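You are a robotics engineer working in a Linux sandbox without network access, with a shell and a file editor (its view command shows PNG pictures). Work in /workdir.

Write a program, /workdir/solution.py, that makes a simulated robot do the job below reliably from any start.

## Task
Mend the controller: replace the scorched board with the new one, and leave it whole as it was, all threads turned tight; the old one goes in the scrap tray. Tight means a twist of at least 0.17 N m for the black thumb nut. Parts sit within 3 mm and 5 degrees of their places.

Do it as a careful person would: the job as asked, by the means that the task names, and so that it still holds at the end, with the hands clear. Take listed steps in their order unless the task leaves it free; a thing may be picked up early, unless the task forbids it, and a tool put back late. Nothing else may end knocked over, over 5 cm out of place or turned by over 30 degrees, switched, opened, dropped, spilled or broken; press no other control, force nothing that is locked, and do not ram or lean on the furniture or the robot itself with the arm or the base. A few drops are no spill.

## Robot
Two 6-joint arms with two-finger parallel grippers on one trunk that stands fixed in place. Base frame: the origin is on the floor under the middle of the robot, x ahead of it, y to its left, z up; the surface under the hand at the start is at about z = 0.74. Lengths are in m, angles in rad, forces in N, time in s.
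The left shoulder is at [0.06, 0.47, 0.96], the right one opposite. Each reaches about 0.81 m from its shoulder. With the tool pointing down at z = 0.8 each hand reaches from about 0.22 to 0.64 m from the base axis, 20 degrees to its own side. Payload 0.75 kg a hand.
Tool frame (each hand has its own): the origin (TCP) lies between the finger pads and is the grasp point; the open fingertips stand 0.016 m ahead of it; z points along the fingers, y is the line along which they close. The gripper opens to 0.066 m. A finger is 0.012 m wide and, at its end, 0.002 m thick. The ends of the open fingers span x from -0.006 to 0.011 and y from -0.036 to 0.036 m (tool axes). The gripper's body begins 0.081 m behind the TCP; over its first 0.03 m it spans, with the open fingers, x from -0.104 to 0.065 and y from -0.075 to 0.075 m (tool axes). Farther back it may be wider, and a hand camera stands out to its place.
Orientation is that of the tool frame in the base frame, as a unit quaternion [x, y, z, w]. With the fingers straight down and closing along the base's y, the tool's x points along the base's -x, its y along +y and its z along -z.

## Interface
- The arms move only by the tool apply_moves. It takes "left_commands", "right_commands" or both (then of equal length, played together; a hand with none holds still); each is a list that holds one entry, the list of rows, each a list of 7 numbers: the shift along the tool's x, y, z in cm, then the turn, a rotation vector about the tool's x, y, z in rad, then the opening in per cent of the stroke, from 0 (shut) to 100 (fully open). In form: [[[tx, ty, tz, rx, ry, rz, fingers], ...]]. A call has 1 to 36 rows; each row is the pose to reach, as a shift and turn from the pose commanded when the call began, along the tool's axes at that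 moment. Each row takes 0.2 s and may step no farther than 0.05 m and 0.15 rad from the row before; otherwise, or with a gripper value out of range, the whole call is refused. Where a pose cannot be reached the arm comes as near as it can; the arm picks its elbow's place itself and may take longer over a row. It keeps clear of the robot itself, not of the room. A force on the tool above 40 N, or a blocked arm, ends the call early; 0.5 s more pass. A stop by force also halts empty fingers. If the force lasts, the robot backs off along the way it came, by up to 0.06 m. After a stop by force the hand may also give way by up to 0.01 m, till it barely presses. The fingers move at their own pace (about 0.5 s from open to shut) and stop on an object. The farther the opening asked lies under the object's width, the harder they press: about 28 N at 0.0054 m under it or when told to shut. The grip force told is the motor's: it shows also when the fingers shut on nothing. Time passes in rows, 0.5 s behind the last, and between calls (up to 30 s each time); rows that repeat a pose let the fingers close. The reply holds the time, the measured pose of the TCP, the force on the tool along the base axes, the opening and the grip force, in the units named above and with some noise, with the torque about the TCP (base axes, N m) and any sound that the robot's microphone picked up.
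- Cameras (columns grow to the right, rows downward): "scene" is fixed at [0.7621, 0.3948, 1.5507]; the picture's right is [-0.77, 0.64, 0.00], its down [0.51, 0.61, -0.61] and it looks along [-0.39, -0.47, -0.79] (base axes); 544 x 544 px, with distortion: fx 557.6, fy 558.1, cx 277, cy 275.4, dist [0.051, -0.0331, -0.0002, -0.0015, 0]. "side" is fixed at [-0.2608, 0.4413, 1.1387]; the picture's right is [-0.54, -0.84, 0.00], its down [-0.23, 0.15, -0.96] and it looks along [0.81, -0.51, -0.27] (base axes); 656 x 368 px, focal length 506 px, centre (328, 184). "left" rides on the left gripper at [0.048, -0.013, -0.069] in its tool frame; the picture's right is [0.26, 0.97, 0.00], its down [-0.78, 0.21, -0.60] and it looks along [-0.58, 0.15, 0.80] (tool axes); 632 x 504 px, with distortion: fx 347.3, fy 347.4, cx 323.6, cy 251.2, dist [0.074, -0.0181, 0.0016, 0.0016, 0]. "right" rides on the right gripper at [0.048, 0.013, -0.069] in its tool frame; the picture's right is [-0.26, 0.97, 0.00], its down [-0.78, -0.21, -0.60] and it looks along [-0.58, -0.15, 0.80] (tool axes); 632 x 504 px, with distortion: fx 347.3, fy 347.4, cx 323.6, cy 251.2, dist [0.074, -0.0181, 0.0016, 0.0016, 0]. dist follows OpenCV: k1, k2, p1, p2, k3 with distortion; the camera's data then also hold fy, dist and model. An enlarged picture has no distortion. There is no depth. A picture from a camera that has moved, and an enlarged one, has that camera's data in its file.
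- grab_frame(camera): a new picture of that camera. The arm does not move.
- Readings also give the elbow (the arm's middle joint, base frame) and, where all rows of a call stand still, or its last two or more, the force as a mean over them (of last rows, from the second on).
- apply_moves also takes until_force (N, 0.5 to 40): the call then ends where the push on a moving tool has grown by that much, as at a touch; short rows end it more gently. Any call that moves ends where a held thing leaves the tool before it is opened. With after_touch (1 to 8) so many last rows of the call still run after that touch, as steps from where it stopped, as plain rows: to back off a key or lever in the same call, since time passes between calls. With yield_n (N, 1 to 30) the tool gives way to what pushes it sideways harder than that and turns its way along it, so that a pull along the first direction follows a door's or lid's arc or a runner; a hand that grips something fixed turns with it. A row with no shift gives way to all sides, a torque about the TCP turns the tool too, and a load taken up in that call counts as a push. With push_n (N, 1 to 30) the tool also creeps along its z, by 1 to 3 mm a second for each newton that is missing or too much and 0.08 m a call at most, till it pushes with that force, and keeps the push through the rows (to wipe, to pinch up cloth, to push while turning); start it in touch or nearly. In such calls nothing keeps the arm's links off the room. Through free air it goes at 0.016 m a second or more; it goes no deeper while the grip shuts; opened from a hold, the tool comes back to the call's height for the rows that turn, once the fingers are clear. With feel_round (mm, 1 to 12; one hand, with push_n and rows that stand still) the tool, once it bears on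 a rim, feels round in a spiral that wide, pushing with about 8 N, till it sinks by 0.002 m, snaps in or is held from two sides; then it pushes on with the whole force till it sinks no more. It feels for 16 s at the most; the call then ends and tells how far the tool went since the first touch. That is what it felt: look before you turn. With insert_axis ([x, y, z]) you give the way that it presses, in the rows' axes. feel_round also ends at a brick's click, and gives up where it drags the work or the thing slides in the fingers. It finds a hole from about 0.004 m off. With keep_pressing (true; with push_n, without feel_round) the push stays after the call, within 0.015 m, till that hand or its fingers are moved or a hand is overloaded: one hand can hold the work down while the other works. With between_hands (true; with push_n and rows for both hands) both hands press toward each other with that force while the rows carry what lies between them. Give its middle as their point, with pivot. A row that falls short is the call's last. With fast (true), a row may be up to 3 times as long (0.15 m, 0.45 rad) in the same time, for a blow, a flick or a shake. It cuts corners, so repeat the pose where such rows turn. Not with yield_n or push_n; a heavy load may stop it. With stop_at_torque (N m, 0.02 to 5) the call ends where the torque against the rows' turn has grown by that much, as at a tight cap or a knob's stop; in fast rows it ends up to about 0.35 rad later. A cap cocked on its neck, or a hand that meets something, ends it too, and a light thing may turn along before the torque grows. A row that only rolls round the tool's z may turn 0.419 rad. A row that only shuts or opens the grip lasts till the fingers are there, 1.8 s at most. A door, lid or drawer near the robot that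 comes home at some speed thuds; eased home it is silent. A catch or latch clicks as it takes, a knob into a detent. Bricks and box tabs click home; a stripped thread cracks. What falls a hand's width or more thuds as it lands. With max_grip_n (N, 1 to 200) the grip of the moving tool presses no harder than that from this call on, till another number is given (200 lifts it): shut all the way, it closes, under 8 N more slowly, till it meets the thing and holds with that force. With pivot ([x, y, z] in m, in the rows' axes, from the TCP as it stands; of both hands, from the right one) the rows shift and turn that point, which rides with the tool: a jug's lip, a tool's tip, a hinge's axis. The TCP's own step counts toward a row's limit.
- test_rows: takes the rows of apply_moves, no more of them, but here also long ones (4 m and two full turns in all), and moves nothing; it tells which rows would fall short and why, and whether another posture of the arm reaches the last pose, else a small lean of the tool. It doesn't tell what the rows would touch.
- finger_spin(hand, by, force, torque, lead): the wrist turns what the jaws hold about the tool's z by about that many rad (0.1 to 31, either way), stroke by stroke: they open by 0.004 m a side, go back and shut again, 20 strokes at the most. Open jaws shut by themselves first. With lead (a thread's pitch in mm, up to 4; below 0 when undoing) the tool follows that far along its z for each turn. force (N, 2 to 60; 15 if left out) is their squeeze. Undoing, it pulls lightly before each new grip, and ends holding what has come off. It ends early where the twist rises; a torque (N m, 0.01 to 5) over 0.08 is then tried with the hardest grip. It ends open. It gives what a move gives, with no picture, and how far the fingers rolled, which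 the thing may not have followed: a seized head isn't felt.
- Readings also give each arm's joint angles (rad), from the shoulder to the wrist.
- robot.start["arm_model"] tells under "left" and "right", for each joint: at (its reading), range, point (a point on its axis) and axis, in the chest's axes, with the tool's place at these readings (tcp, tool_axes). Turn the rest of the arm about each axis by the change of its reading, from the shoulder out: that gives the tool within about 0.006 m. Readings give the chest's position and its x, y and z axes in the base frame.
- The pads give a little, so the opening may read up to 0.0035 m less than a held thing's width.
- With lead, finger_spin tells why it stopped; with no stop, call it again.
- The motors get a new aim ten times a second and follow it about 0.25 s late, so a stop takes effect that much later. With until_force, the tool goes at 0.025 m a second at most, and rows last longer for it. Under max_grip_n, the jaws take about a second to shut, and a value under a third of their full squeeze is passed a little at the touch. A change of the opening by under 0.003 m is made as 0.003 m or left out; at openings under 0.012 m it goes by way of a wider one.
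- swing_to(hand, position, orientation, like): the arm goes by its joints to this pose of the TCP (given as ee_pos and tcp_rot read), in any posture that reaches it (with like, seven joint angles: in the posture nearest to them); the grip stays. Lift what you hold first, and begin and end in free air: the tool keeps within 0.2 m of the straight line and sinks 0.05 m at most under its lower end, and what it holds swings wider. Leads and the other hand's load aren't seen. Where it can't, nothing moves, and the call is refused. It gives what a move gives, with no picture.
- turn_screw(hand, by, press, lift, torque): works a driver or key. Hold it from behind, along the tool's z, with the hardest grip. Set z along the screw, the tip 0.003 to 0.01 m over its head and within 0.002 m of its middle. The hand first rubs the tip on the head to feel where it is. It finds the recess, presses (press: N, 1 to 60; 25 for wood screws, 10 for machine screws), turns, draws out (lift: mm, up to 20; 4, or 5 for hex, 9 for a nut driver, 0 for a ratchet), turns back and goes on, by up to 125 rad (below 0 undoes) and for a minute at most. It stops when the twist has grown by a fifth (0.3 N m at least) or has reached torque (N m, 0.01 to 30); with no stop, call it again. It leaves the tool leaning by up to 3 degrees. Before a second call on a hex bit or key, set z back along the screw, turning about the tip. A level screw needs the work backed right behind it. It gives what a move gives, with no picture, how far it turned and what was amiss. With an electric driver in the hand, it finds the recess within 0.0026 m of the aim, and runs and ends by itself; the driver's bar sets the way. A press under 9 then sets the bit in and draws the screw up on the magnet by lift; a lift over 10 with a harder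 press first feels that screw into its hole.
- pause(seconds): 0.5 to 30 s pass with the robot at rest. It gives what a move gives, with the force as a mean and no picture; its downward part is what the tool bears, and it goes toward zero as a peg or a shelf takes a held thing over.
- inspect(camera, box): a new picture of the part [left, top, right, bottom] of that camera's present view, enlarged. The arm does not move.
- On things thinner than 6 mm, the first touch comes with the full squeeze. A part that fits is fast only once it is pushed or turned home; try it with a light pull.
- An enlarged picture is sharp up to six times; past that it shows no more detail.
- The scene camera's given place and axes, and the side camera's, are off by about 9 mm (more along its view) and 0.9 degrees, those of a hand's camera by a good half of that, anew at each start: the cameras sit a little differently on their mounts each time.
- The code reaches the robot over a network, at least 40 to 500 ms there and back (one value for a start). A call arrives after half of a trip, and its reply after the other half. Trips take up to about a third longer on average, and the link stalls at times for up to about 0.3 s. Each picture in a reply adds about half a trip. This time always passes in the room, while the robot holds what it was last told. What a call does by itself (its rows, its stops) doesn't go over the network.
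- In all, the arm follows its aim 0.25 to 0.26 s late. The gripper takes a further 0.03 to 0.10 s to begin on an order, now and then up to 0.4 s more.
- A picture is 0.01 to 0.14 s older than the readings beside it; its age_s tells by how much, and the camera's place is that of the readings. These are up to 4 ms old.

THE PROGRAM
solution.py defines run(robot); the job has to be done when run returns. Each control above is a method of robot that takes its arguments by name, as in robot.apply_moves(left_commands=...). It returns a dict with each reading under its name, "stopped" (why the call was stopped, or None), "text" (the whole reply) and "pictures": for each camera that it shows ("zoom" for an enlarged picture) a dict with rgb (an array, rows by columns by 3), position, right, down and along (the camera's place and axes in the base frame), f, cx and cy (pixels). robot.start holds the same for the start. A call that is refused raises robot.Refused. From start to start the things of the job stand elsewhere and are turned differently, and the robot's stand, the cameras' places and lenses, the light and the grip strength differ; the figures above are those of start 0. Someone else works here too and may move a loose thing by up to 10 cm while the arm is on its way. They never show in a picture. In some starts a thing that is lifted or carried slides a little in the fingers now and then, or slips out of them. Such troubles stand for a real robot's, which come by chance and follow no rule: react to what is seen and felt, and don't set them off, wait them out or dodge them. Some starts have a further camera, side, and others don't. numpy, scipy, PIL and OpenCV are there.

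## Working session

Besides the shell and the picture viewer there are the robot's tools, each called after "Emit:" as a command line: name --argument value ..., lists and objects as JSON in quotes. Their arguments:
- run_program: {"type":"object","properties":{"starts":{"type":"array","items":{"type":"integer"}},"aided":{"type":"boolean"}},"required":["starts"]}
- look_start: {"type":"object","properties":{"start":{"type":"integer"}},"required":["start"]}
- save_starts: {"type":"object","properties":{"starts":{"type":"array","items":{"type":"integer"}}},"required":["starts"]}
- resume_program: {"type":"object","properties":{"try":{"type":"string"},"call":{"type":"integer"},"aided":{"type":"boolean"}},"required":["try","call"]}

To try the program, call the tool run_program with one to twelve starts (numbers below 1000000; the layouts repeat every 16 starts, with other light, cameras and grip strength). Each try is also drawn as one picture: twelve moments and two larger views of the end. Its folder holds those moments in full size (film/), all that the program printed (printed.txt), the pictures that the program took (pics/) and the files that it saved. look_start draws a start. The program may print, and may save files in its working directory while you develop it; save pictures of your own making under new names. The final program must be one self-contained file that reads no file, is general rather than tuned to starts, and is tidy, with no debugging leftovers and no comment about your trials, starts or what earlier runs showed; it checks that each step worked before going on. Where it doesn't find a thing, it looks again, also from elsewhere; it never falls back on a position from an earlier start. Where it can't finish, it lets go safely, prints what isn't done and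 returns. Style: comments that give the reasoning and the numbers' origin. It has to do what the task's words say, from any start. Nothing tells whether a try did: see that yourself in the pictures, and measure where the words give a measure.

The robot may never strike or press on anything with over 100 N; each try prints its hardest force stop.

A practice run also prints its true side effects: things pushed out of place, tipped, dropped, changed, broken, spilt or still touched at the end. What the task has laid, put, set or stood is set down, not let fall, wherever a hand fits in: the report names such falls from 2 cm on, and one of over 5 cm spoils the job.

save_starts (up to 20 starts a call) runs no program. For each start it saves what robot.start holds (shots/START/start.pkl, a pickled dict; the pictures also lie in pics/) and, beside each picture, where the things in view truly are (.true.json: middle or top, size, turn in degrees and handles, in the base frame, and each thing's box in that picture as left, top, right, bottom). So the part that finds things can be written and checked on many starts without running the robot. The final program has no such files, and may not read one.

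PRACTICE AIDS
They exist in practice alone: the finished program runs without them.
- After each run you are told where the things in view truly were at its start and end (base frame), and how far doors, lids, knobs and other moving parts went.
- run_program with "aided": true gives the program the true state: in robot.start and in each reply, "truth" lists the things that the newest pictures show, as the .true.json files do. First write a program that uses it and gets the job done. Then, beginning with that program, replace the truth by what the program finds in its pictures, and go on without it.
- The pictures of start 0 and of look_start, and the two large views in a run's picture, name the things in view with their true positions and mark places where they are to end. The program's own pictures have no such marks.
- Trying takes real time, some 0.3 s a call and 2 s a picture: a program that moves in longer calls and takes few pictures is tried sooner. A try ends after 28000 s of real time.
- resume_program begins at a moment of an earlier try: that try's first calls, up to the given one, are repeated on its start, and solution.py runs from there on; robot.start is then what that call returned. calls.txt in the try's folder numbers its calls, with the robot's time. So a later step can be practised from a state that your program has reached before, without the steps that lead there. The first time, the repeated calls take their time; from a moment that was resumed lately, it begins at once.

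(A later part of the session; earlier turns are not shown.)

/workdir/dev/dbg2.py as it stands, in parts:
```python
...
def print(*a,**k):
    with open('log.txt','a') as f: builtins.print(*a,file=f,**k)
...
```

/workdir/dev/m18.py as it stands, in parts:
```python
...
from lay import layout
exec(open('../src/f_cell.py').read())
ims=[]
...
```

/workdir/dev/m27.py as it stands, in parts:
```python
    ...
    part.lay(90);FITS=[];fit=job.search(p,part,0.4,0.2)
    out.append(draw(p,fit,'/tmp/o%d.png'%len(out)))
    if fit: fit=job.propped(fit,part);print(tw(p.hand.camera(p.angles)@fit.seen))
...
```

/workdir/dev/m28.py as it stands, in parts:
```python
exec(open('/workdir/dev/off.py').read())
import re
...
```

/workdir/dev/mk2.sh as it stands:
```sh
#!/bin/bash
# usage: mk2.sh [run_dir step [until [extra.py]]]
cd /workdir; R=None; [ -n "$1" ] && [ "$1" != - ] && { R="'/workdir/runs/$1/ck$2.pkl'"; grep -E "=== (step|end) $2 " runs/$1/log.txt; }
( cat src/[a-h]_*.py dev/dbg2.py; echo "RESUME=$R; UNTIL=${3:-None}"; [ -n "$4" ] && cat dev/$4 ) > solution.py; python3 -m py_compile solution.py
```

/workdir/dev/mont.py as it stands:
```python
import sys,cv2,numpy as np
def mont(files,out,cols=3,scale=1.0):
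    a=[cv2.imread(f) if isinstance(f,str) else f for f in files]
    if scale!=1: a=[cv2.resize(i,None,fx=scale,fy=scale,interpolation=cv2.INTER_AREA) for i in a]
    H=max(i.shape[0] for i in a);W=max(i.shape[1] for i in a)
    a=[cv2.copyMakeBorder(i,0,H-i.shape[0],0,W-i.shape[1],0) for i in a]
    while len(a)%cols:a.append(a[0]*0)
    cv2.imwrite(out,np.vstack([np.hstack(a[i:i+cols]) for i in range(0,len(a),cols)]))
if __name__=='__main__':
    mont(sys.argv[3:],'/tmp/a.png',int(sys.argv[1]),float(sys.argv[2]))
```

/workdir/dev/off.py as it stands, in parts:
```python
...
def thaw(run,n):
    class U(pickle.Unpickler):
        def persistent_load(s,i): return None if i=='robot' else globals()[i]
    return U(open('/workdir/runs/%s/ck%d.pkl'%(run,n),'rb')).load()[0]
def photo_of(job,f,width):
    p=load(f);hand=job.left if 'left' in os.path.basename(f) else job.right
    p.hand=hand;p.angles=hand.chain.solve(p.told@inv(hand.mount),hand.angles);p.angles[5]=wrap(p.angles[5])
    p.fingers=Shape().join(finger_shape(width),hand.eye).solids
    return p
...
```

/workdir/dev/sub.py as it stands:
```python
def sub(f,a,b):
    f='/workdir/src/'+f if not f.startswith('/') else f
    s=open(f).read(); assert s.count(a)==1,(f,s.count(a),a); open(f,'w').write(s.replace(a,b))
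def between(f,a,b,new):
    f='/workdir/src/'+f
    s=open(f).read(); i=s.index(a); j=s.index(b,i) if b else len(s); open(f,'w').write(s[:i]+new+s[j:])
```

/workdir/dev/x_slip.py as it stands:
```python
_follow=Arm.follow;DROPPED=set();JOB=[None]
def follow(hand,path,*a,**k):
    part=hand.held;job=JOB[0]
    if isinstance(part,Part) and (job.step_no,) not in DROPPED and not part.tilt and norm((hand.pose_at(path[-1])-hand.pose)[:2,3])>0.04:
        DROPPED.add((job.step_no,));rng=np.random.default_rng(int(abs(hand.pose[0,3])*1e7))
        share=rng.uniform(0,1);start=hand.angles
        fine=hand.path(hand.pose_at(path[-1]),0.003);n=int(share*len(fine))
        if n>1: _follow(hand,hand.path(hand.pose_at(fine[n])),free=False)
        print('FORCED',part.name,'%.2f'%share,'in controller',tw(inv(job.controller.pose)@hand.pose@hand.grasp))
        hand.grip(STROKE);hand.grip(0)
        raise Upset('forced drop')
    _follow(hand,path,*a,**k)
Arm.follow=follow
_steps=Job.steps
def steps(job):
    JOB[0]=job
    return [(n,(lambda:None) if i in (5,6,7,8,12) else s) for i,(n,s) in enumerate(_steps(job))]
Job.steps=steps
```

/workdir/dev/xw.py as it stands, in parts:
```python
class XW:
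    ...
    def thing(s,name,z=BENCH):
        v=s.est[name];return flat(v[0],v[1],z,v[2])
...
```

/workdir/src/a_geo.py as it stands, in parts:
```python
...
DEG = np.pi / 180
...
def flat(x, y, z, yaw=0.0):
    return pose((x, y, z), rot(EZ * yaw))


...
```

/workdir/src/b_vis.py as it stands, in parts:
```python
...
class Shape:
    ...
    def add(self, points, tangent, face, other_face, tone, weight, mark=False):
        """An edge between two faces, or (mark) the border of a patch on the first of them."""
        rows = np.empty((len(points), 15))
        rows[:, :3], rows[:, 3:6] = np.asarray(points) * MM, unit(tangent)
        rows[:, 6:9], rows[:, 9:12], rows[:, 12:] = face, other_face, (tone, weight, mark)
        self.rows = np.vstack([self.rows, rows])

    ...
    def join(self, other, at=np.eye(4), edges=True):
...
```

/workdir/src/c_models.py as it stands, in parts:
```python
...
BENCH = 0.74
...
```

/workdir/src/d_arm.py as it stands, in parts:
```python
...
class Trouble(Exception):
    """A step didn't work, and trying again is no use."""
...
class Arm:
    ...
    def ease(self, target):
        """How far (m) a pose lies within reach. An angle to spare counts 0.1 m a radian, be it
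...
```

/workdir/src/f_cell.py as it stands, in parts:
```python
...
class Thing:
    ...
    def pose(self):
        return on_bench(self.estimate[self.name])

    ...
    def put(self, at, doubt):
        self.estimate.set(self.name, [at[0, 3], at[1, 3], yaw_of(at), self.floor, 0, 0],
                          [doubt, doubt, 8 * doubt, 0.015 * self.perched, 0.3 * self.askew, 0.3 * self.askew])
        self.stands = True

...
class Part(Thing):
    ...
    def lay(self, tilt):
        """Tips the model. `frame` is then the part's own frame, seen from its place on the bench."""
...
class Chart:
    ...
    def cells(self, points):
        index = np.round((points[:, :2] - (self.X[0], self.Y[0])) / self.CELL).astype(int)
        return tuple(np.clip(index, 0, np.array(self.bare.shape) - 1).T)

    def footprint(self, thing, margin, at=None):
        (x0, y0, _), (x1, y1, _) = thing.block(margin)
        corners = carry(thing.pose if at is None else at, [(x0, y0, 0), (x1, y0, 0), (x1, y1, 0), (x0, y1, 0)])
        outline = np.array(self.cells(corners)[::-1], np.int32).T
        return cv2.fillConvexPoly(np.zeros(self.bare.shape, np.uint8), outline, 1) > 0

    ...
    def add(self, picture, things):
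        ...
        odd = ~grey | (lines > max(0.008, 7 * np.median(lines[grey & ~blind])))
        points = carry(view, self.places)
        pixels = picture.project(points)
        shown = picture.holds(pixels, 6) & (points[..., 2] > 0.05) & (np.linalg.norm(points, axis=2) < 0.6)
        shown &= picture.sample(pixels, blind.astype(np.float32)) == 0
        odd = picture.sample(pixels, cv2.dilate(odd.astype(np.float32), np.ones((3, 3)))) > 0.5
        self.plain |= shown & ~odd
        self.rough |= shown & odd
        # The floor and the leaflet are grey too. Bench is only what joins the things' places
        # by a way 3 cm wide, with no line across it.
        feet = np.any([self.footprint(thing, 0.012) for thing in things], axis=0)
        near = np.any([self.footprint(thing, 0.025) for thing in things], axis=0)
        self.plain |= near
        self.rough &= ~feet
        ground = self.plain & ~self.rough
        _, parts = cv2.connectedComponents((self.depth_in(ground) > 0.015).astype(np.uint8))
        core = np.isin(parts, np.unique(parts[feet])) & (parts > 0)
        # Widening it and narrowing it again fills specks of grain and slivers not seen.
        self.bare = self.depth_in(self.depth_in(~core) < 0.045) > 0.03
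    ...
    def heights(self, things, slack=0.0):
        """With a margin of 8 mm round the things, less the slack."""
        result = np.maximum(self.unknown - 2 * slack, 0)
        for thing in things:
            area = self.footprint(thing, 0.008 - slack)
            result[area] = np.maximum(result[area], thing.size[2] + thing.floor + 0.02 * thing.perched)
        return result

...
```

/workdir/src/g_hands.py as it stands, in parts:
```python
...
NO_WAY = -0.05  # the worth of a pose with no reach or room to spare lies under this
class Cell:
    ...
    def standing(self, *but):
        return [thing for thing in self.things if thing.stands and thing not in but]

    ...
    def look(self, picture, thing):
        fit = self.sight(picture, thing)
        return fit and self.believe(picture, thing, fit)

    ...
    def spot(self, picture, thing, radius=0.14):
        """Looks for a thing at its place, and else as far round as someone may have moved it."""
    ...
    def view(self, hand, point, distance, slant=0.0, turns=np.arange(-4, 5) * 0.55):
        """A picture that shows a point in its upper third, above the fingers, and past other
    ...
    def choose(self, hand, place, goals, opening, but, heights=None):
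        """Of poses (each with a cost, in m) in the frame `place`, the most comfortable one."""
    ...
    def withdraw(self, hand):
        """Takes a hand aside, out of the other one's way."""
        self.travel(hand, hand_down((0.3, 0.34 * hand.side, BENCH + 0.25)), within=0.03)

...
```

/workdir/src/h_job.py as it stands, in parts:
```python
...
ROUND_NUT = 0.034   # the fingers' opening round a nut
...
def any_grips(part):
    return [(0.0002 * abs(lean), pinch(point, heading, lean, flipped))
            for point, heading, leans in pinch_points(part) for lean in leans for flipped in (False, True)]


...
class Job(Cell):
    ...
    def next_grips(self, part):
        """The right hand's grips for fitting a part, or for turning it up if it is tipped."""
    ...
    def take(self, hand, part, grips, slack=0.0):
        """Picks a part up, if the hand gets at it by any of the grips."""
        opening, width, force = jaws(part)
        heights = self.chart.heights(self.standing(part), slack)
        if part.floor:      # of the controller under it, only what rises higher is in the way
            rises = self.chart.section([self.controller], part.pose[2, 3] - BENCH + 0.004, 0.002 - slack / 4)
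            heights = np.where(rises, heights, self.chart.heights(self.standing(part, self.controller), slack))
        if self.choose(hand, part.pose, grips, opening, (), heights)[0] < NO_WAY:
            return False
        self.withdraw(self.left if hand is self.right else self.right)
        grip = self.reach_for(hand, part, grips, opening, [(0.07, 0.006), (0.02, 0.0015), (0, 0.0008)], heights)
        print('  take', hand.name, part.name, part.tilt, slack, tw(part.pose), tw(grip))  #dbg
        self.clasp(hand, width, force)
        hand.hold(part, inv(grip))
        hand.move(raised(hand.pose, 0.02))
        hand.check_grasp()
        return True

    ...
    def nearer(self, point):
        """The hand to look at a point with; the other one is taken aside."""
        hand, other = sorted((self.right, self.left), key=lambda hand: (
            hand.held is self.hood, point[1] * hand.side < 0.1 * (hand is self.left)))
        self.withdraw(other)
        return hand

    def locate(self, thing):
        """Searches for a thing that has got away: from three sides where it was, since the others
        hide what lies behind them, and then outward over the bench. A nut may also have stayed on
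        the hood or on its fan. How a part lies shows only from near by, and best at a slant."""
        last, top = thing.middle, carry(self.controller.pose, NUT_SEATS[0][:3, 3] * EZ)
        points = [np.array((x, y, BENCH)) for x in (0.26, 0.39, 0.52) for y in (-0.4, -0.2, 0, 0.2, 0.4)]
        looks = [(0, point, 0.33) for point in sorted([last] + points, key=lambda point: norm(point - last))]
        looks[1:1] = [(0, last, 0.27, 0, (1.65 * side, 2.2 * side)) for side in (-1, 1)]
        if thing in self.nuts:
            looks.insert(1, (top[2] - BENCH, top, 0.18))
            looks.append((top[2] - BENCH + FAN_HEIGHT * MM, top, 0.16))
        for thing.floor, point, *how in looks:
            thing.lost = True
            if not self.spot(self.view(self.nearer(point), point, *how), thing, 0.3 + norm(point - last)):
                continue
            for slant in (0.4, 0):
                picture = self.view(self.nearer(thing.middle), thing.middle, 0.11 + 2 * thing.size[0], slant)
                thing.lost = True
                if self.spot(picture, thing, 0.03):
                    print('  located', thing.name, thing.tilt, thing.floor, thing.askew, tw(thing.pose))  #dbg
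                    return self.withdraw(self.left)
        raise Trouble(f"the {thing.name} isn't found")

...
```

Emit:
run_program --starts '[0,1,2,3,4,5,8]'

```text
start 0: the program ran to its end; ended at 723 s after 314 calls; force stops 0; side effects: none; picture: runs/050_start0/film.png
truly, at the start (base frame, m): controller base middle [0.443, -0.081, 0.78], turned -23.0 degrees; fan hood middle [0.443, -0.081, 0.791], turned -23.0 degrees; board middle [0.493, -0.225, 0.773], turned -54.0 degrees; black thumb nut middle [0.385, -0.056, 0.821], turned -23.0 degrees; black thumb nut middle [0.501, -0.105, 0.821], turned -23.0 degrees; scrap top [0.445, 0.23, 0.744], turned -90.0 degrees; scrap tray middle [0.445, 0.23, 0.754], turned -90.0 degrees; card rest middle [0.491, -0.222, 0.751], turned -54.0 degrees; controller leaflet middle [0.716, -0.065, 0.873], turned -78.0 degrees
truly, at the end (base frame, m): controller base middle [0.348, -0.057, 0.78], turned -90.0 degrees; fan hood middle [0.348, -0.057, 0.791], turned -90.0 degrees; board middle [0.493, -0.225, 0.773], turned -54.0 degrees; black thumb nut middle [0.398, -0.016, 0.747], turned -95.0 degrees; black thumb nut middle [0.348, -0.12, 0.821], turned -90.0 degrees; scrap top [0.445, 0.23, 0.744], turned -90.0 degrees; card rest middle [0.491, -0.222, 0.751], turned -54.0 degrees; scrap tray middle [0.445, 0.23, 0.754], turned -90.0 degrees; label middle [0.443, 0.6, 0.815], turned -90.0 degrees; controller leaflet middle [0.716, -0.065, 0.873], turned -78.0 degrees; label feeder middle [0.476, 0.6, 0.777], turned -90.0 degrees
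truly, parts that move: mailer right inner wall turns from 90 (shut) to 0 (open) degrees: 0 at the start, 0 to 0 on the way, 0 at the end; mailer right lid wing turns from 90 (shut) to 0 (open) degrees: 0 at the start, 0 to 0 on the way, 0 at the end; mailer right back ear turns from 90 (shut) to 0 (open) degrees: 0 at the start, 0 to 0 on the way, 0 at the end; mailer tuck flap turns from 90 (shut) to 0 (open) degrees: -0 at the start, -0 to -0 on the way, -0 at the end; mailer lid turns from 90 (shut) to 0 (open) degrees: -0 at the start, -0 to -0 on the way, -0 at the end
FAILED at step 2

start 1: the program ran to its end; ended at 914 s after 444 calls; force stops 0; side effects: none; picture: runs/050_start1/film.png
truly, at the start (base frame, m): controller base middle [0.309, -0.042, 0.78], turned -54.0 degrees; fan hood middle [0.309, -0.042, 0.791], turned -54.0 degrees; board middle [0.463, -0.153, 0.773], turned -77.0 degrees; black thumb nut middle [0.272, 0.009, 0.821], turned -54.0 degrees; black thumb nut middle [0.345, -0.093, 0.821], turned -54.0 degrees; scrap top [0.445, 0.23, 0.744], turned -90.0 degrees; card rest middle [0.462, -0.149, 0.751], turned -77.0 degrees; scrap tray middle [0.445, 0.23, 0.754], turned -90.0 degrees; controller leaflet middle [0.685, -0.123, 0.873], turned -72.0 degrees
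truly, at the end (base frame, m): controller base middle [0.299, -0.093, 0.78], turned -89.0 degrees; fan hood middle [0.3, -0.093, 0.791], turned -89.0 degrees; board middle [0.465, -0.153, 0.775], turned -77.0 degrees; black thumb nut middle [0.476, -0.445, 0.749], turned -92.0 degrees; black thumb nut middle [0.293, -0.239, 0.747], turned 175.0 degrees; scrap top [0.445, 0.23, 0.744], turned -90.0 degrees; card rest middle [0.462, -0.149, 0.751], turned -77.0 degrees; scrap tray middle [0.445, 0.23, 0.754], turned -90.0 degrees; label middle [0.443, 0.6, 0.815], turned -90.0 degrees; controller leaflet middle [0.685, -0.123, 0.873], turned -72.0 degrees; label feeder middle [0.476, 0.6, 0.777], turned -90.0 degrees
FAILED at step 10

start 2: the program ran to its end; ended at 758 s after 294 calls; force stops 0; side effects: none; picture: runs/050_start2/film.png
truly, at the start (base frame, m): controller base middle [0.412, -0.073, 0.78], turned -60.0 degrees; fan hood middle [0.412, -0.073, 0.791], turned -60.0 degrees; board middle [0.254, -0.2, 0.773], turned -95.0 degrees; black thumb nut middle [0.381, -0.019, 0.821], turned -60.0 degrees; black thumb nut middle [0.444, -0.128, 0.821], turned -60.0 degrees; scrap top [0.395, 0.23, 0.744], turned -90.0 degrees; scrap tray middle [0.395, 0.23, 0.754], turned -90.0 degrees; card rest middle [0.254, -0.197, 0.751], turned -95.0 degrees; controller leaflet middle [0.653, -0.087, 0.873], turned -88.0 degrees
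truly, at the end (base frame, m): controller base middle [0.38, -0.042, 0.78], turned -74.0 degrees; fan hood middle [0.403, -0.099, 0.807], turned -62.0 degrees; board middle [0.371, -0.012, 0.781], turned -74.0 degrees; board middle [0.254, -0.2, 0.773], turned -95.0 degrees; black thumb nut middle [0.359, -0.147, 0.747], turned 110.0 degrees; black thumb nut middle [0.423, -0.177, 0.747], turned -151.0 degrees; scrap top [0.395, 0.23, 0.744], turned -90.0 degrees; card rest middle [0.254, -0.197, 0.751], turned -95.0 degrees; label middle [0.393, 0.6, 0.815], turned -90.0 degrees; scrap tray middle [0.395, 0.23, 0.754], turned -90.0 degrees; label feeder middle [0.426, 0.6, 0.777], turned -90.0 degrees; mailer right inner wall middle [0.307, 0.753, 0.741], turned to 0.0 degrees (shut 90.0, open 0.0)
truly, parts that move: mailer right inner wall turns from 90 (shut) to 0 (open) degrees: 0 at the start, 0 to 0 on the way, 0 at the end
FAILED at step 9

start 3: the program ran to its end; ended at 1321 s after 602 calls; force stops 0; side effects: none; picture: runs/050_start3/film.png
truly, at the start (base frame, m): controller base middle [0.405, -0.108, 0.78], turned -152.0 degrees; fan hood middle [0.405, -0.108, 0.791], turned -152.0 degrees; board middle [0.393, -0.283, 0.773], turned -110.0 degrees; black thumb nut middle [0.46, -0.078, 0.821], turned -152.0 degrees; black thumb nut middle [0.349, -0.137, 0.821], turned -152.0 degrees; scrap top [0.445, 0.18, 0.744], turned -90.0 degrees; card rest middle [0.394, -0.28, 0.751], turned -110.0 degrees; scrap tray middle [0.445, 0.18, 0.754], turned -90.0 degrees; controller leaflet middle [0.67, -0.116, 0.873], turned -74.0 degrees
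truly, at the end (base frame, m): controller base middle [0.295, -0.071, 0.78], turned -88.0 degrees; fan hood middle [0.295, -0.071, 0.791], turned -88.0 degrees; board middle [0.393, -0.283, 0.773], turned -110.0 degrees; black thumb nut middle [0.293, -0.008, 0.821], turned -115.0 degrees; black thumb nut middle [0.297, -0.134, 0.821], turned -37.0 degrees; scrap top [0.445, 0.18, 0.744], turned -90.0 degrees; card rest middle [0.394, -0.28, 0.751], turned -110.0 degrees; label middle [0.443, 0.55, 0.815], turned -90.0 degrees; scrap tray middle [0.445, 0.18, 0.754], turned -90.0 degrees; label feeder middle [0.476, 0.55, 0.777], turned -90.0 degrees; controller leaflet middle [0.67, -0.116, 0.873], turned -74.0 degrees; mailer right inner wall middle [0.357, 0.703, 0.741], turned to 0.0 degrees (shut 90.0, open 0.0)
truly, parts that move: mailer right inner wall turns from 90 (shut) to 0 (open) degrees: 0 at the start, 0 to 0 on the way, 0 at the end; mailer right wall top turns from 90 (shut) to 0 (open) degrees: 0 at the start, 0 to 0 on the way, 0 at the end

start 4: the program ran to its end; ended at 1174 s after 616 calls; force stops 0; side effects: none; picture: runs/050_start4/film.png
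truly, at the start (base frame, m): controller base middle [0.444, 0.057, 0.78], turned -93.0 degrees; fan hood middle [0.444, 0.057, 0.791], turned -93.0 degrees; board middle [0.467, -0.112, 0.773], turned -110.0 degrees; black thumb nut middle [0.446, 0.12, 0.821], turned -93.0 degrees; black thumb nut middle [0.441, -0.006, 0.821], turned -93.0 degrees; scrap top [0.495, 0.28, 0.744], turned -90.0 degrees; scrap tray middle [0.495, 0.28, 0.754], turned -90.0 degrees; card rest middle [0.468, -0.109, 0.751], turned -110.0 degrees; controller leaflet middle [0.631, -0.095, 0.873], turned -88.0 degrees
truly, at the end (base frame, m): controller base middle [0.297, -0.01, 0.78], turned -92.0 degrees; fan hood middle [0.297, -0.01, 0.791], turned -92.0 degrees; board middle [0.467, -0.112, 0.773], turned -110.0 degrees; black thumb nut middle [0.299, 0.053, 0.821], turned 100.0 degrees; black thumb nut middle [0.294, -0.072, 0.821], turned 28.0 degrees; scrap top [0.495, 0.28, 0.744], turned -90.0 degrees; card rest middle [0.468, -0.109, 0.751], turned -110.0 degrees; scrap tray middle [0.495, 0.28, 0.754], turned -90.0 degrees; controller leaflet middle [0.631, -0.095, 0.873], turned -88.0 degrees; label feeder middle [0.526, 0.65, 0.777], turned -90.0 degrees

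start 5: the program ran to its end; ended at 1896 s after 953 calls; force stops 0; side effects: none; picture: runs/050_start5/film.png
truly, at the start (base frame, m): controller base middle [0.311, -0.047, 0.78], turned -66.0 degrees; fan hood middle [0.311, -0.047, 0.791], turned -66.0 degrees; board middle [0.425, -0.197, 0.773], turned -97.0 degrees; black thumb nut middle [0.285, 0.011, 0.821], turned -66.0 degrees; black thumb nut middle [0.336, -0.105, 0.821], turned -66.0 degrees; scrap top [0.395, 0.23, 0.744], turned -90.0 degrees; scrap tray middle [0.395, 0.23, 0.754], turned -90.0 degrees; card rest middle [0.425, -0.194, 0.751], turned -97.0 degrees; controller leaflet middle [0.635, 0.075, 0.873], turned -105.0 degrees
truly, at the end (base frame, m): controller base middle [0.318, -0.048, 0.78], turned -90.0 degrees; fan hood middle [0.319, -0.048, 0.791], turned -90.0 degrees; board middle [0.425, -0.197, 0.773], turned -97.0 degrees; black thumb nut middle [0.319, 0.015, 0.821], turned 86.0 degrees; black thumb nut middle [0.318, -0.111, 0.821], turned 103.0 degrees; scrap top [0.395, 0.232, 0.744], turned -89.0 degrees; card rest middle [0.425, -0.194, 0.751], turned -97.0 degrees; scrap tray middle [0.395, 0.232, 0.754], turned -89.0 degrees; label middle [0.393, 0.6, 0.815], turned -90.0 degrees; label feeder middle [0.426, 0.6, 0.777], turned -90.0 degrees; controller leaflet middle [0.646, 0.075, 0.873], turned -102.0 degrees

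start 8: the program ran to its end; ended at 1186 s after 551 calls; force stops 0; side effects: none; picture: runs/050_start8/film.png
truly, at the start (base frame, m): controller base middle [0.304, -0.069, 0.78], turned -102.0 degrees; fan hood middle [0.304, -0.069, 0.791], turned -102.0 degrees; board middle [0.427, -0.151, 0.773], turned -113.0 degrees; black thumb nut middle [0.317, -0.007, 0.821], turned -102.0 degrees; black thumb nut middle [0.29, -0.131, 0.821], turned -102.0 degrees; scrap top [0.492, 0.115, 0.744], turned 155.0 degrees; scrap tray middle [0.492, 0.115, 0.754], turned 155.0 degrees; card rest middle [0.429, -0.147, 0.751], turned -113.0 degrees; controller leaflet middle [0.743, -0.027, 0.873], turned -85.0 degrees
truly, at the end (base frame, m): controller base middle [0.285, -0.074, 0.78], turned -74.0 degrees; fan hood middle [0.286, -0.074, 0.791], turned 106.0 degrees; board middle [0.427, -0.151, 0.773], turned -113.0 degrees; black thumb nut middle [0.217, -0.163, 0.747], turned -161.0 degrees; black thumb nut middle [0.307, -0.164, 0.747], turned -74.0 degrees; scrap top [0.492, 0.115, 0.744], turned 155.0 degrees; card rest middle [0.429, -0.148, 0.751], turned -113.0 degrees; label middle [0.443, 0.6, 0.815], turned -90.0 degrees; label feeder middle [0.476, 0.6, 0.777], turned -90.0 degrees; scrap tray middle [0.492, 0.115, 0.754], turned 155.0 degrees
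truly, parts that move: mailer right inner wall turns from 90 (shut) to 0 (open) degrees: 0 at the start, 0 to 0 on the way, 0 at the end
FAILED at step 10
```

```bash
cd /workdir && dev/sum2 7 70
```

```text
## runs/050_start0/ === step 2 undo the left nut call 47 t 97.7 cpu 23
71:FORCED left nut 0.26 [-40 35 102.3;106:located left nut 0 0.08829999999999996 False [337 -68 827 | 0 0 -8;108:the left nut isn't where it was.;138:located left nut 52 0.08829999999999996 False [326 -74 834 | 0 0 -;140:the left nut isn't where it was.;189:<run_path>.Trouble:the left nut isn't found;
## runs/050_start1/ === step 10 tighten the left nut call 395 t 816.9 cpu 169
59:FORCED left nut 0.56 [-48 74 103.3;69:located left nut 0 0 False [374 -42 93.1];103:FORCED right nut 0.76 [146 -4 105.2;113:located right nut 0 0 False [296 -235 46.9];124:FORCED hood 0.35 [66 45 102.2;132:located hood 90 0 False [427 -86 -110.8];134:the hood isn't where it was.;140:located hood 90 0 False [427 -85 -110.7];148:the hood has moved.;152:the hood isn't where it was.;158:located hood 90 0 True [429 -72 746 | -3 -1 -113.0];178:located hood 90 0 False [392 -348 -0.2];196:located hood 0 0 False [427 -292 -28.6];225:FORCED hood 0.75 [51 69 102.7;233:located hood 90 0 False [399 -104 -110.2];251:located hood 90 0 False [380 -348 -0.7];271:located hood 0 0 False [423 -298 -31.8];306:FORCED left nut 0.34 [-51 40 103.0;321:located left nut 90 0 False [485 -442 -88.6];342:<run_path>.Trouble:no hand gets at the left nut;
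## runs/050_start2/ === step 9 put the hood on call 217 t 492.4 cpu 57
59:FORCED left nut 0.61 [75 -32 104.5;68:located left nut 180 0 False [356 -148 83.7];100:FORCED right nut 0.69 [143 3 106.3;110:located right nut 0 0 False [419 -179 63.9];121:FORCED hood 0.83 [206 -117 105.2;130:located hood 0 0 False [321 -290 -7.3];161:FORCED hood 0.85 [37 17 93.2;207:<run_path>.Trouble:the hood isn't found;
## runs/050_start3/ === end 13 call 602 t 1320.6
64:FORCED left nut 0.80 [124 -18 106.7;74:located left nut 0 0 False [286 -198 41.9];106:FORCED right nut 0.86 [193 -23 105.9;116:located right nut 0 0 False [284 -268 28.1];129:FORCED hood 0.01 [1 -2 100.7;162:FORCED hood 0.30 [-0 102 104.3;171:located hood 0 0 False [404 -67 -89.4];180:STOP 251 stopped in row 5 (right hand): the held thing left the to;181:the right hand was stopped in row 5 (right hand): the held thing l;188:located hood 0 0 False [405 -64 -89.7];215:FORCED left nut 0.63 [8 -6 102.9;252:located left nut 0 0.08829999999999996 False [297 -83 825 | 0 0 93;318:FORCED right nut 0.80 [85 -10 100.6;328:located right nut 0 0 False [298 -179 2.6];353:located right nut 0 0 False [495 -114 -0.1];
## runs/050_start4/ === end 13 call 616 t 1174.3
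67:FORCED left nut 0.70 [-15 81 104.5;77:located left nut 0 0 False [378 1 45.0];111:FORCED right nut 0.30 [94 -3 105.8;121:located right nut 0 0 False [297 -105 153.8];132:FORCED hood 0.85 [212 74 109.1;141:located hood 0 0 False [384 -197 -94.6];169:STOP 262 stopped in row 5 (right hand): the held thing left the to;170:the right hand was stopped in row 5 (right hand): the held thing l;177:located hood 0 0 False [399 -261 -89.9];187:FORCED hood 0.35 [166 73 100.1;196:located hood 0 0 False [367 -179 -88.2];227:FORCED left nut 0.63 [-47 29 103.0;237:located left nut 0 0.07399999999999995 False [331 34 812 | 0 0 64.;304:FORCED right nut 0.59 [141 -2 105.0;315:located right nut 0 0 False [246 -197 82.0];334:located right nut 0 0 False [312 -168 0.0];
## runs/050_start5/ === end 13 call 953 t 1896.1
63:FORCED left nut 0.02 [-63 -0 103.8;115:FORCED right nut 0.82 [18 94 101.0;126:located right nut 0 0 False [412 -59 -174.4];137:FORCED hood 0.85 [261 23 108.5;146:located hood 0 0 False [348 -305 -12.7];179:FORCED hood 0.82 [57 42 98.6;187:located hood 180 0 False [475 -90 -101.0];207:located hood 180 0 False [358 -319 -2.2];231:located hood 90 0 False [432 -326 -0.7];251:located hood 0 0 False [339 -334 0.4];281:FORCED left nut 0.44 [65 -4 99.9;297:located left nut 90 0 False [433 141 -101.6];315:located left nut 90 0 False [447 84 -179.8];335:located left nut 0 0 False [313 -222 0.4];375:the left nut doesn't take its thread.;390:located left nut 0 0 False [329 -212 0.3];468:FORCED right nut 0.35 [35 61 103.9;479:located right nut 180 0 False [414 -41 112.4];503:located right nut 180 0 False [310 -215 -60.1];527:located right nut 90 0 False [318 -272 29.2];549:located right nut 0 0 False [310 -223 0.8];
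## runs/050_start8/ === step 10 tighten the left nut call 335 t 700.7 cpu 111
59:FORCED left nut 0.17 [-58 23 103.6;70:located left nut 0 0.07399999999999995 False [295 -9 811 | -0 -0 -1;120:FORCED right nut 0.30 [93 -1 105.2;130:located right nut 0 0 False [308 -163 148.7];141:FORCED hood 0.83 [216 111 102.0;150:located hood 0 0 False [457 -254 -9.7];183:FORCED hood 0.93 [19 51 102.0;191:located hood 90 0 True [477 -63 744 | -2 2 76.5];211:located hood 90 0 False [433 -303 -29.7];229:located hood 0 0 False [352 -288 -116.2];251:the left nut isn't where it was.;258:located left nut 52 0 False [405 -32 -95.1];282:located left nut 52 0 False [294 -260 -93.2];301:located left nut 0 0 False [298 -259 0.4];311:FORCED left nut 0.10 [151 -37 103.0;347:located left nut 0 0.08829999999999996 False [267 -87 839 | 0 0 -7;349:the left nut isn't where it was.;382:located left nut 180 0.08829999999999996 False [277 -83 848 | 0 0 ;384:the left nut isn't where it was.;392:located left nut 0 0 False [220 -166 80.4];413:<run_path>.Trouble:no hand gets at the left nut;
```

```bash
cd /workdir/runs && sed -n 71,92p 050_start0/log.txt | cut -c1-120; ls 050_start0 | grep "^s0" | sed -n 29,38p | tr '\n' ' '; ls 050_start2 | grep "^s0" | tail -24 | head -5 | tr '\n' ' '; python3 ../dev/mont.py 4 0.55 $(ls 050_start0/s0* | sed -n 32,37p) $(ls 050_start1/s* | tail -1) $(ls 050_start8/s* | tail -1)
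```

```text
FORCED left nut 0.26 in controller [-40.4 35.6 102.3 | 3.0 2.5 -110.2]
  HEARD 119 ['heard: thud']
Trying again, since forced drop.
DROP left nut [382.6 -18.8 842.8 | -5.0 0.5 160.2]
  see r controller 0.86/334 [-0.1 0.6 -0.2 | -0.0 -0.1 -0.5] chi 0
  count 1 1.0
  lies left nut 0 []
  lies left nut 0.07399999999999995 []
  lies left nut 0 [(52, '0.53/28')]
  see r left nut 0.53/27 [-0.1 0.2 0.7 | 0.3 0.2 -0.1] chi 0
  lies left nut 0 [(0, '0.76/45'), (52, '0.66/37'), (180, '0.53/34')]
  see r left nut 0.72/43 [-0.4 -0.3 -4.0 | 0.8 -0.1 0.0] chi 0
  lies left nut 0 [(0, '0.78/45'), (52, '0.66/41')]
  see r left nut 0.76/44 [0.4 0.2 -7.8 | -0.2 0.6 0.0] chi 0
  lies left nut 0 []
  lies left nut 0 []
  lies left nut 0 []
  lies left nut 0 []
  lies left nut 0 []
  lies left nut 0 []
  lies left nut 0 []
  lies left nut 0 []
s029_c90_controller.jpg s030_c97_controller.jpg s031_c101_controller.jpg s032_c108_controller.jpg s033_c113_gauge.jpg s034_c115_gauge.jpg s035_c116_grasp.jpg s036_c127_controller.jpg s037_c129_NONE.jpg s038_c131_NONE.jpg s066_c244_hood.jpg s067_c246_NONE.jpg s068_c248_NONE.jpg s069_c250_NONE.jpg s070_c253_NONE.jpg Traceback (most recent call last):
  File "/workdir/runs/../dev/mont.py", line 10, in <module>
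    mont(sys.argv[3:],'/tmp/a.png',int(sys.argv[1]),float(sys.argv[2]))
    ~~~~^^^^^^^^^^^^^^^^^^^^^^^^^^^^^^^^^^^^^^^^^^^^^^^^^^^^^^^^^^^^^^^
  File "/workdir/runs/../dev/mont.py", line 4, in mont
    if scale!=1: a=[cv2.resize(i,None,fx=scale,fy=scale,interpolation=cv2.INTER_AREA) for i in a]
                    ~~~~~~~~~~^^^^^^^^^^^^^^^^^^^^^^^^^^^^^^^^^^^^^^^^^^^^^^^^^^^^^^^
cv2.error: OpenCV(4.12.0) /io/opencv/modules/imgproc/src/resize.cpp:4208: error: (-215:Assertion failed) !ssize.empty() in function 'resize'
```

View /tmp/a.png

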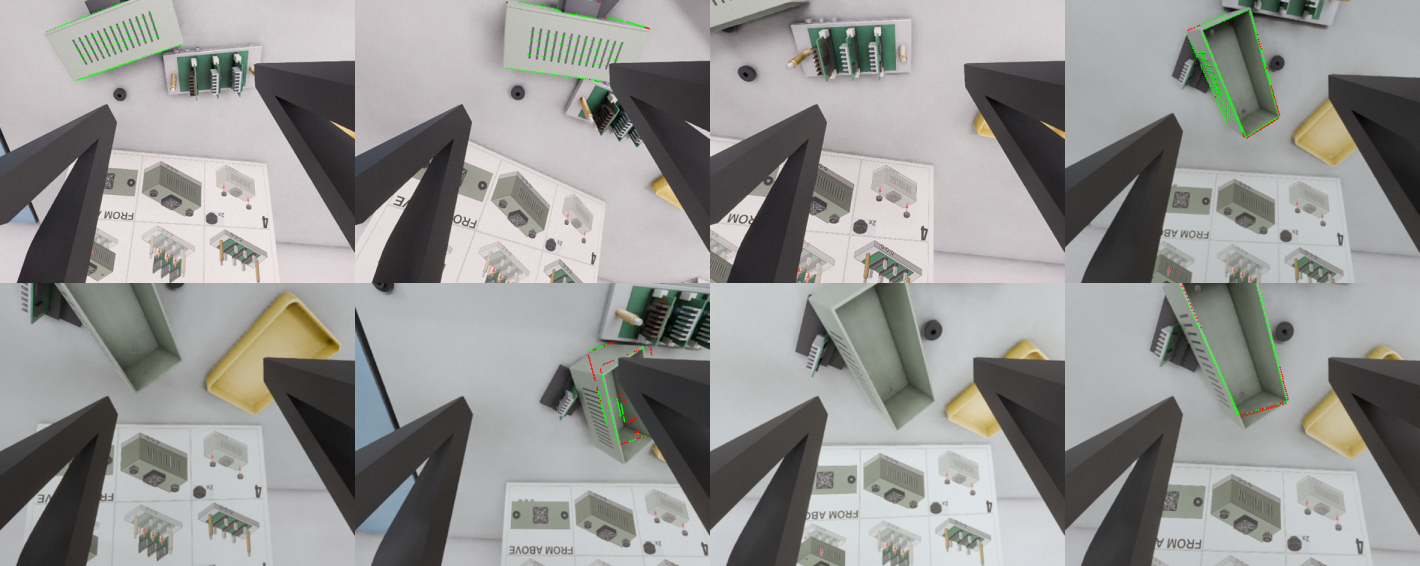

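```bash
cd /workdir && cat > dev/m29.py <<'E'
exec(open('/workdir/dev/off.py').read())
out=[]
for run,tilt,at in (('050_start1',90,(0.485,-0.442,-88.6)),('050_start8',0,(0.220,-0.166,80.4))):
    job=thaw(run,10);nut=job.nuts[0];nut.lay(tilt);nut.put(flat(at[0],at[1],BENCH,at[2]*DEG),0.003)
    f=sorted(glob.glob('/workdir/runs/%s/s[0-9]*'%run))[-1];out.append(f)
    for added in (0,1):
        if added: job.chart.add(photo_of(job,sorted(glob.glob('/workdir/runs/%s/pics/*_right.png'%run))[-1],0.066),job.standing())
        for slack in (0,0.008,0.016):
            h=job.chart.heights(job.standing(nut),slack)
            print(run,added,slack,'h %.3f'%h[job.chart.cells(nut.pose[None,:3,3])][0],['%.3f'%job.choose(hand,nut.pose,g,ROUND_NUT,(),h)[0] for hand,g in ((job.right,job.next_grips(nut)),(job.right,any_grips(nut)),(job.left,any_grips(nut)))],'ease %.3f'%max(job.right.ease(nut.pose@g) for _,g in any_grips(nut)))
        c=job.chart;im=np.dstack([c.plain*120,c.bare*120+job.chart.heights(job.standing())*400,c.rough*200]).astype(np.uint8)[::-1,::-1]
        cv2.imwrite('/tmp/o%d.png'%len(out),cv2.resize(im,(632,504),interpolation=cv2.INTER_NEAREST));out.append('/tmp/o%d.png'%len(out))
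os.system('python3 /workdir/dev/mont.py 3 0.7 '+' '.join(out))
E
python3 dev/m29.py
```

```text
050_start1 0 0 h 0.032 ['-0.210', '-0.138', '-0.138'] ease 0.063
050_start1 0 0.008 h 0.016 ['-0.194', '-0.122', '-0.122'] ease 0.063
050_start1 0 0.016 h 0.000 ['-0.178', '-0.106', '-0.106'] ease 0.063
050_start1 1 0 h 0.000 ['-0.210', '-0.109', '-0.109'] ease 0.063
050_start1 1 0.008 h 0.000 ['-0.194', '0.007', '-0.101'] ease 0.063
050_start1 1 0.016 h 0.000 ['-0.178', '0.025', '-0.118'] ease 0.063
050_start8 0 0 h 0.000 ['-0.149', '-0.132', '-0.132'] ease 0.068
050_start8 0 0.008 h 0.000 ['-0.133', '-0.116', '-0.116'] ease 0.068
050_start8 0 0.016 h 0.000 ['-0.117', '-0.102', '-0.106'] ease 0.068
050_start8 1 0 h 0.000 ['0.007', '0.012', '-0.124'] ease 0.068
050_start8 1 0.008 h 0.000 ['0.018', '0.023', '-0.101'] ease 0.068
050_start8 1 0.016 h 0.000 ['0.022', '0.023', '-0.102'] ease 0.068
```

View /tmp/a.png

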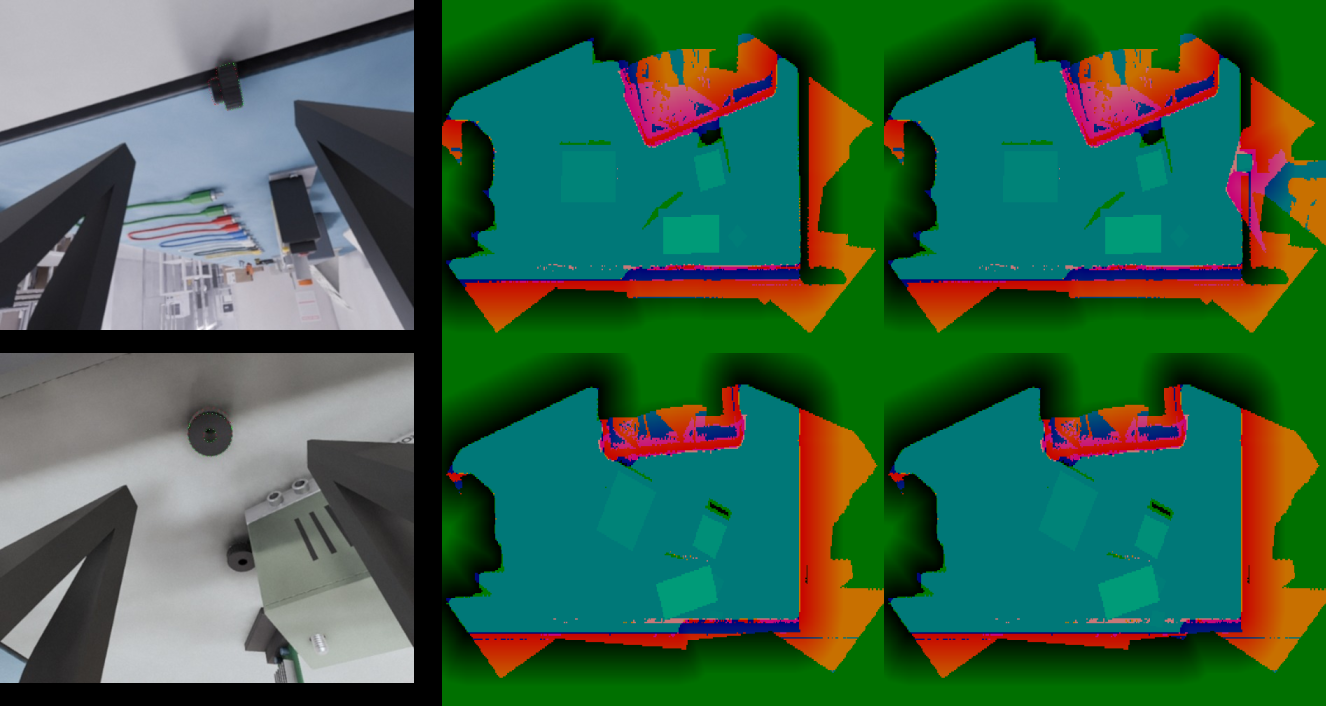

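```bash
cd /workdir && python3 - <<'E'
exec(open('dev/sub.py').read())
sub('f_cell.py','''        # The floor and the leaflet are grey too. Bench is only what joins the things' places
        # by a way 3 cm wide, with no line across it.
''','''        self.settle(things)

    def settle(self, things):
        """The floor and the leaflet are grey too. Bench is only what joins the things' places
        by a way 3 cm wide, with no line across it."""
''')
sub('h_job.py','''            for slant in (0.4, 0):
                picture = self.view(self.nearer(thing.middle), thing.middle, 0.11 + 2 * thing.size[0], slant)
''','''            for distance, slant in ((0.11, 0.4), (0.11, 0), (0.16, 0)):
                picture = self.view(self.nearer(thing.middle), thing.middle, distance + 2 * thing.size[0], slant)
''')
sub('h_job.py','''                    return self.withdraw(self.left)
        raise Trouble(f"the {thing.name} isn't found")''','''                    self.chart.settle(self.standing())
                    return self.withdraw(self.left)
        raise Trouble(f"the {thing.name} isn't found")''')
E
sed -i 's/if added: job.chart.add(.*/if added: job.chart.settle(job.standing())/; s/for added in (0,1)/for added in (1,)/' dev/m29.py && python3 dev/m29.py; cd runs; sed -n 161,176p 050_start2/log.txt | cut -c1-110;  python3 ../dev/mont.py 4 0.55 $(ls 050_start2/s0* | tail -27 | head -4)
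```

```text
050_start1 1 0 h 0.000 ['-0.198', '0.020', '-0.106'] ease 0.063
050_start1 1 0.008 h 0.000 ['-0.182', '0.026', '-0.123'] ease 0.063
050_start1 1 0.016 h 0.000 ['-0.166', '0.026', '-0.107'] ease 0.063
050_start8 1 0 h 0.000 ['0.007', '0.012', '-0.124'] ease 0.068
050_start8 1 0.008 h 0.000 ['0.018', '0.023', '-0.101'] ease 0.068
050_start8 1 0.016 h 0.000 ['0.022', '0.023', '-0.102'] ease 0.068
FORCED hood 0.85 in controller [37.7 17.0 93.2 | -1.0 -0.8 10.7]
Trying again, since forced drop.
DROP hood [405.1 -75.2 833.7 | -1.2 -0.1 -63.9]
  MISS r controller 0.35/111
  lies hood 0 [(0, '0.65/231')]
  see r hood 0.67/238 [-1.4 -0.6 33.2 | 2.2 26.4 0.0] chi 7
  lies hood 0 []
  lies hood 0 []
  lies hood 0 []
  lies hood 0 []
  lies hood 0 []
  lies hood 0 []
  lies hood 0 []
  lies hood 0 []
  lies hood 0 []
  lies hood 0 [(180, '0.55/220')]
```

View /tmp/a.png

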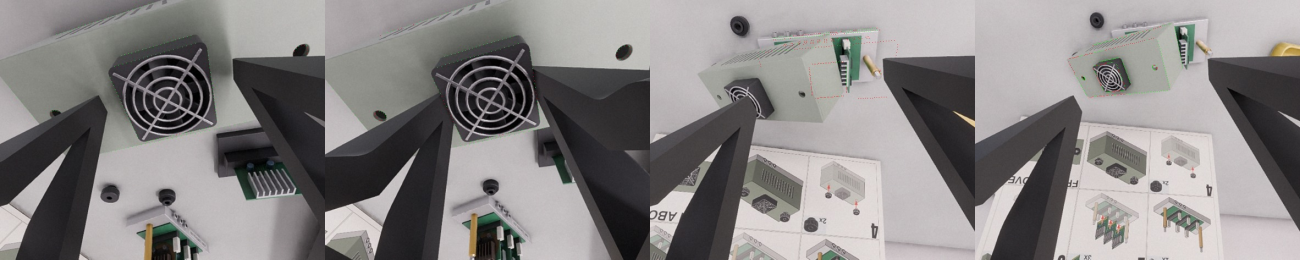

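```bash
cd /workdir && python3 - <<'E'
exec(open('dev/sub.py').read())
sub('h_job.py','''                thing.lost = True
                if self.spot(picture, thing, 0.03):''','''                thing.lost = True
                if picture and thing.askew and self.look(picture, thing) or self.spot(picture, thing, 0.03):''')
sub('h_job.py','''        if self.choose(hand, part.pose, grips, opening, (), heights)[0] < NO_WAY:
            return False
''','''        if part.askew:
            heights[self.chart.footprint(part, slack)] = 0
        if self.choose(hand, part.pose, grips, opening, (), heights)[0] < NO_WAY:
            return False
''')
s=open('dev/x_slip.py').read()
s=s.replace("isinstance(part,Part) and","part is job.hood and").replace("share=rng.uniform(0,1)","share=rng.uniform(0.04,0.3) if job.step_no==4 else rng.uniform(0.72,0.97)")
open('dev/x_slip2.py','w').write(s)
E
dev/mk2.sh - 0 10 x_slip2.py
```

```text
(no output)
```

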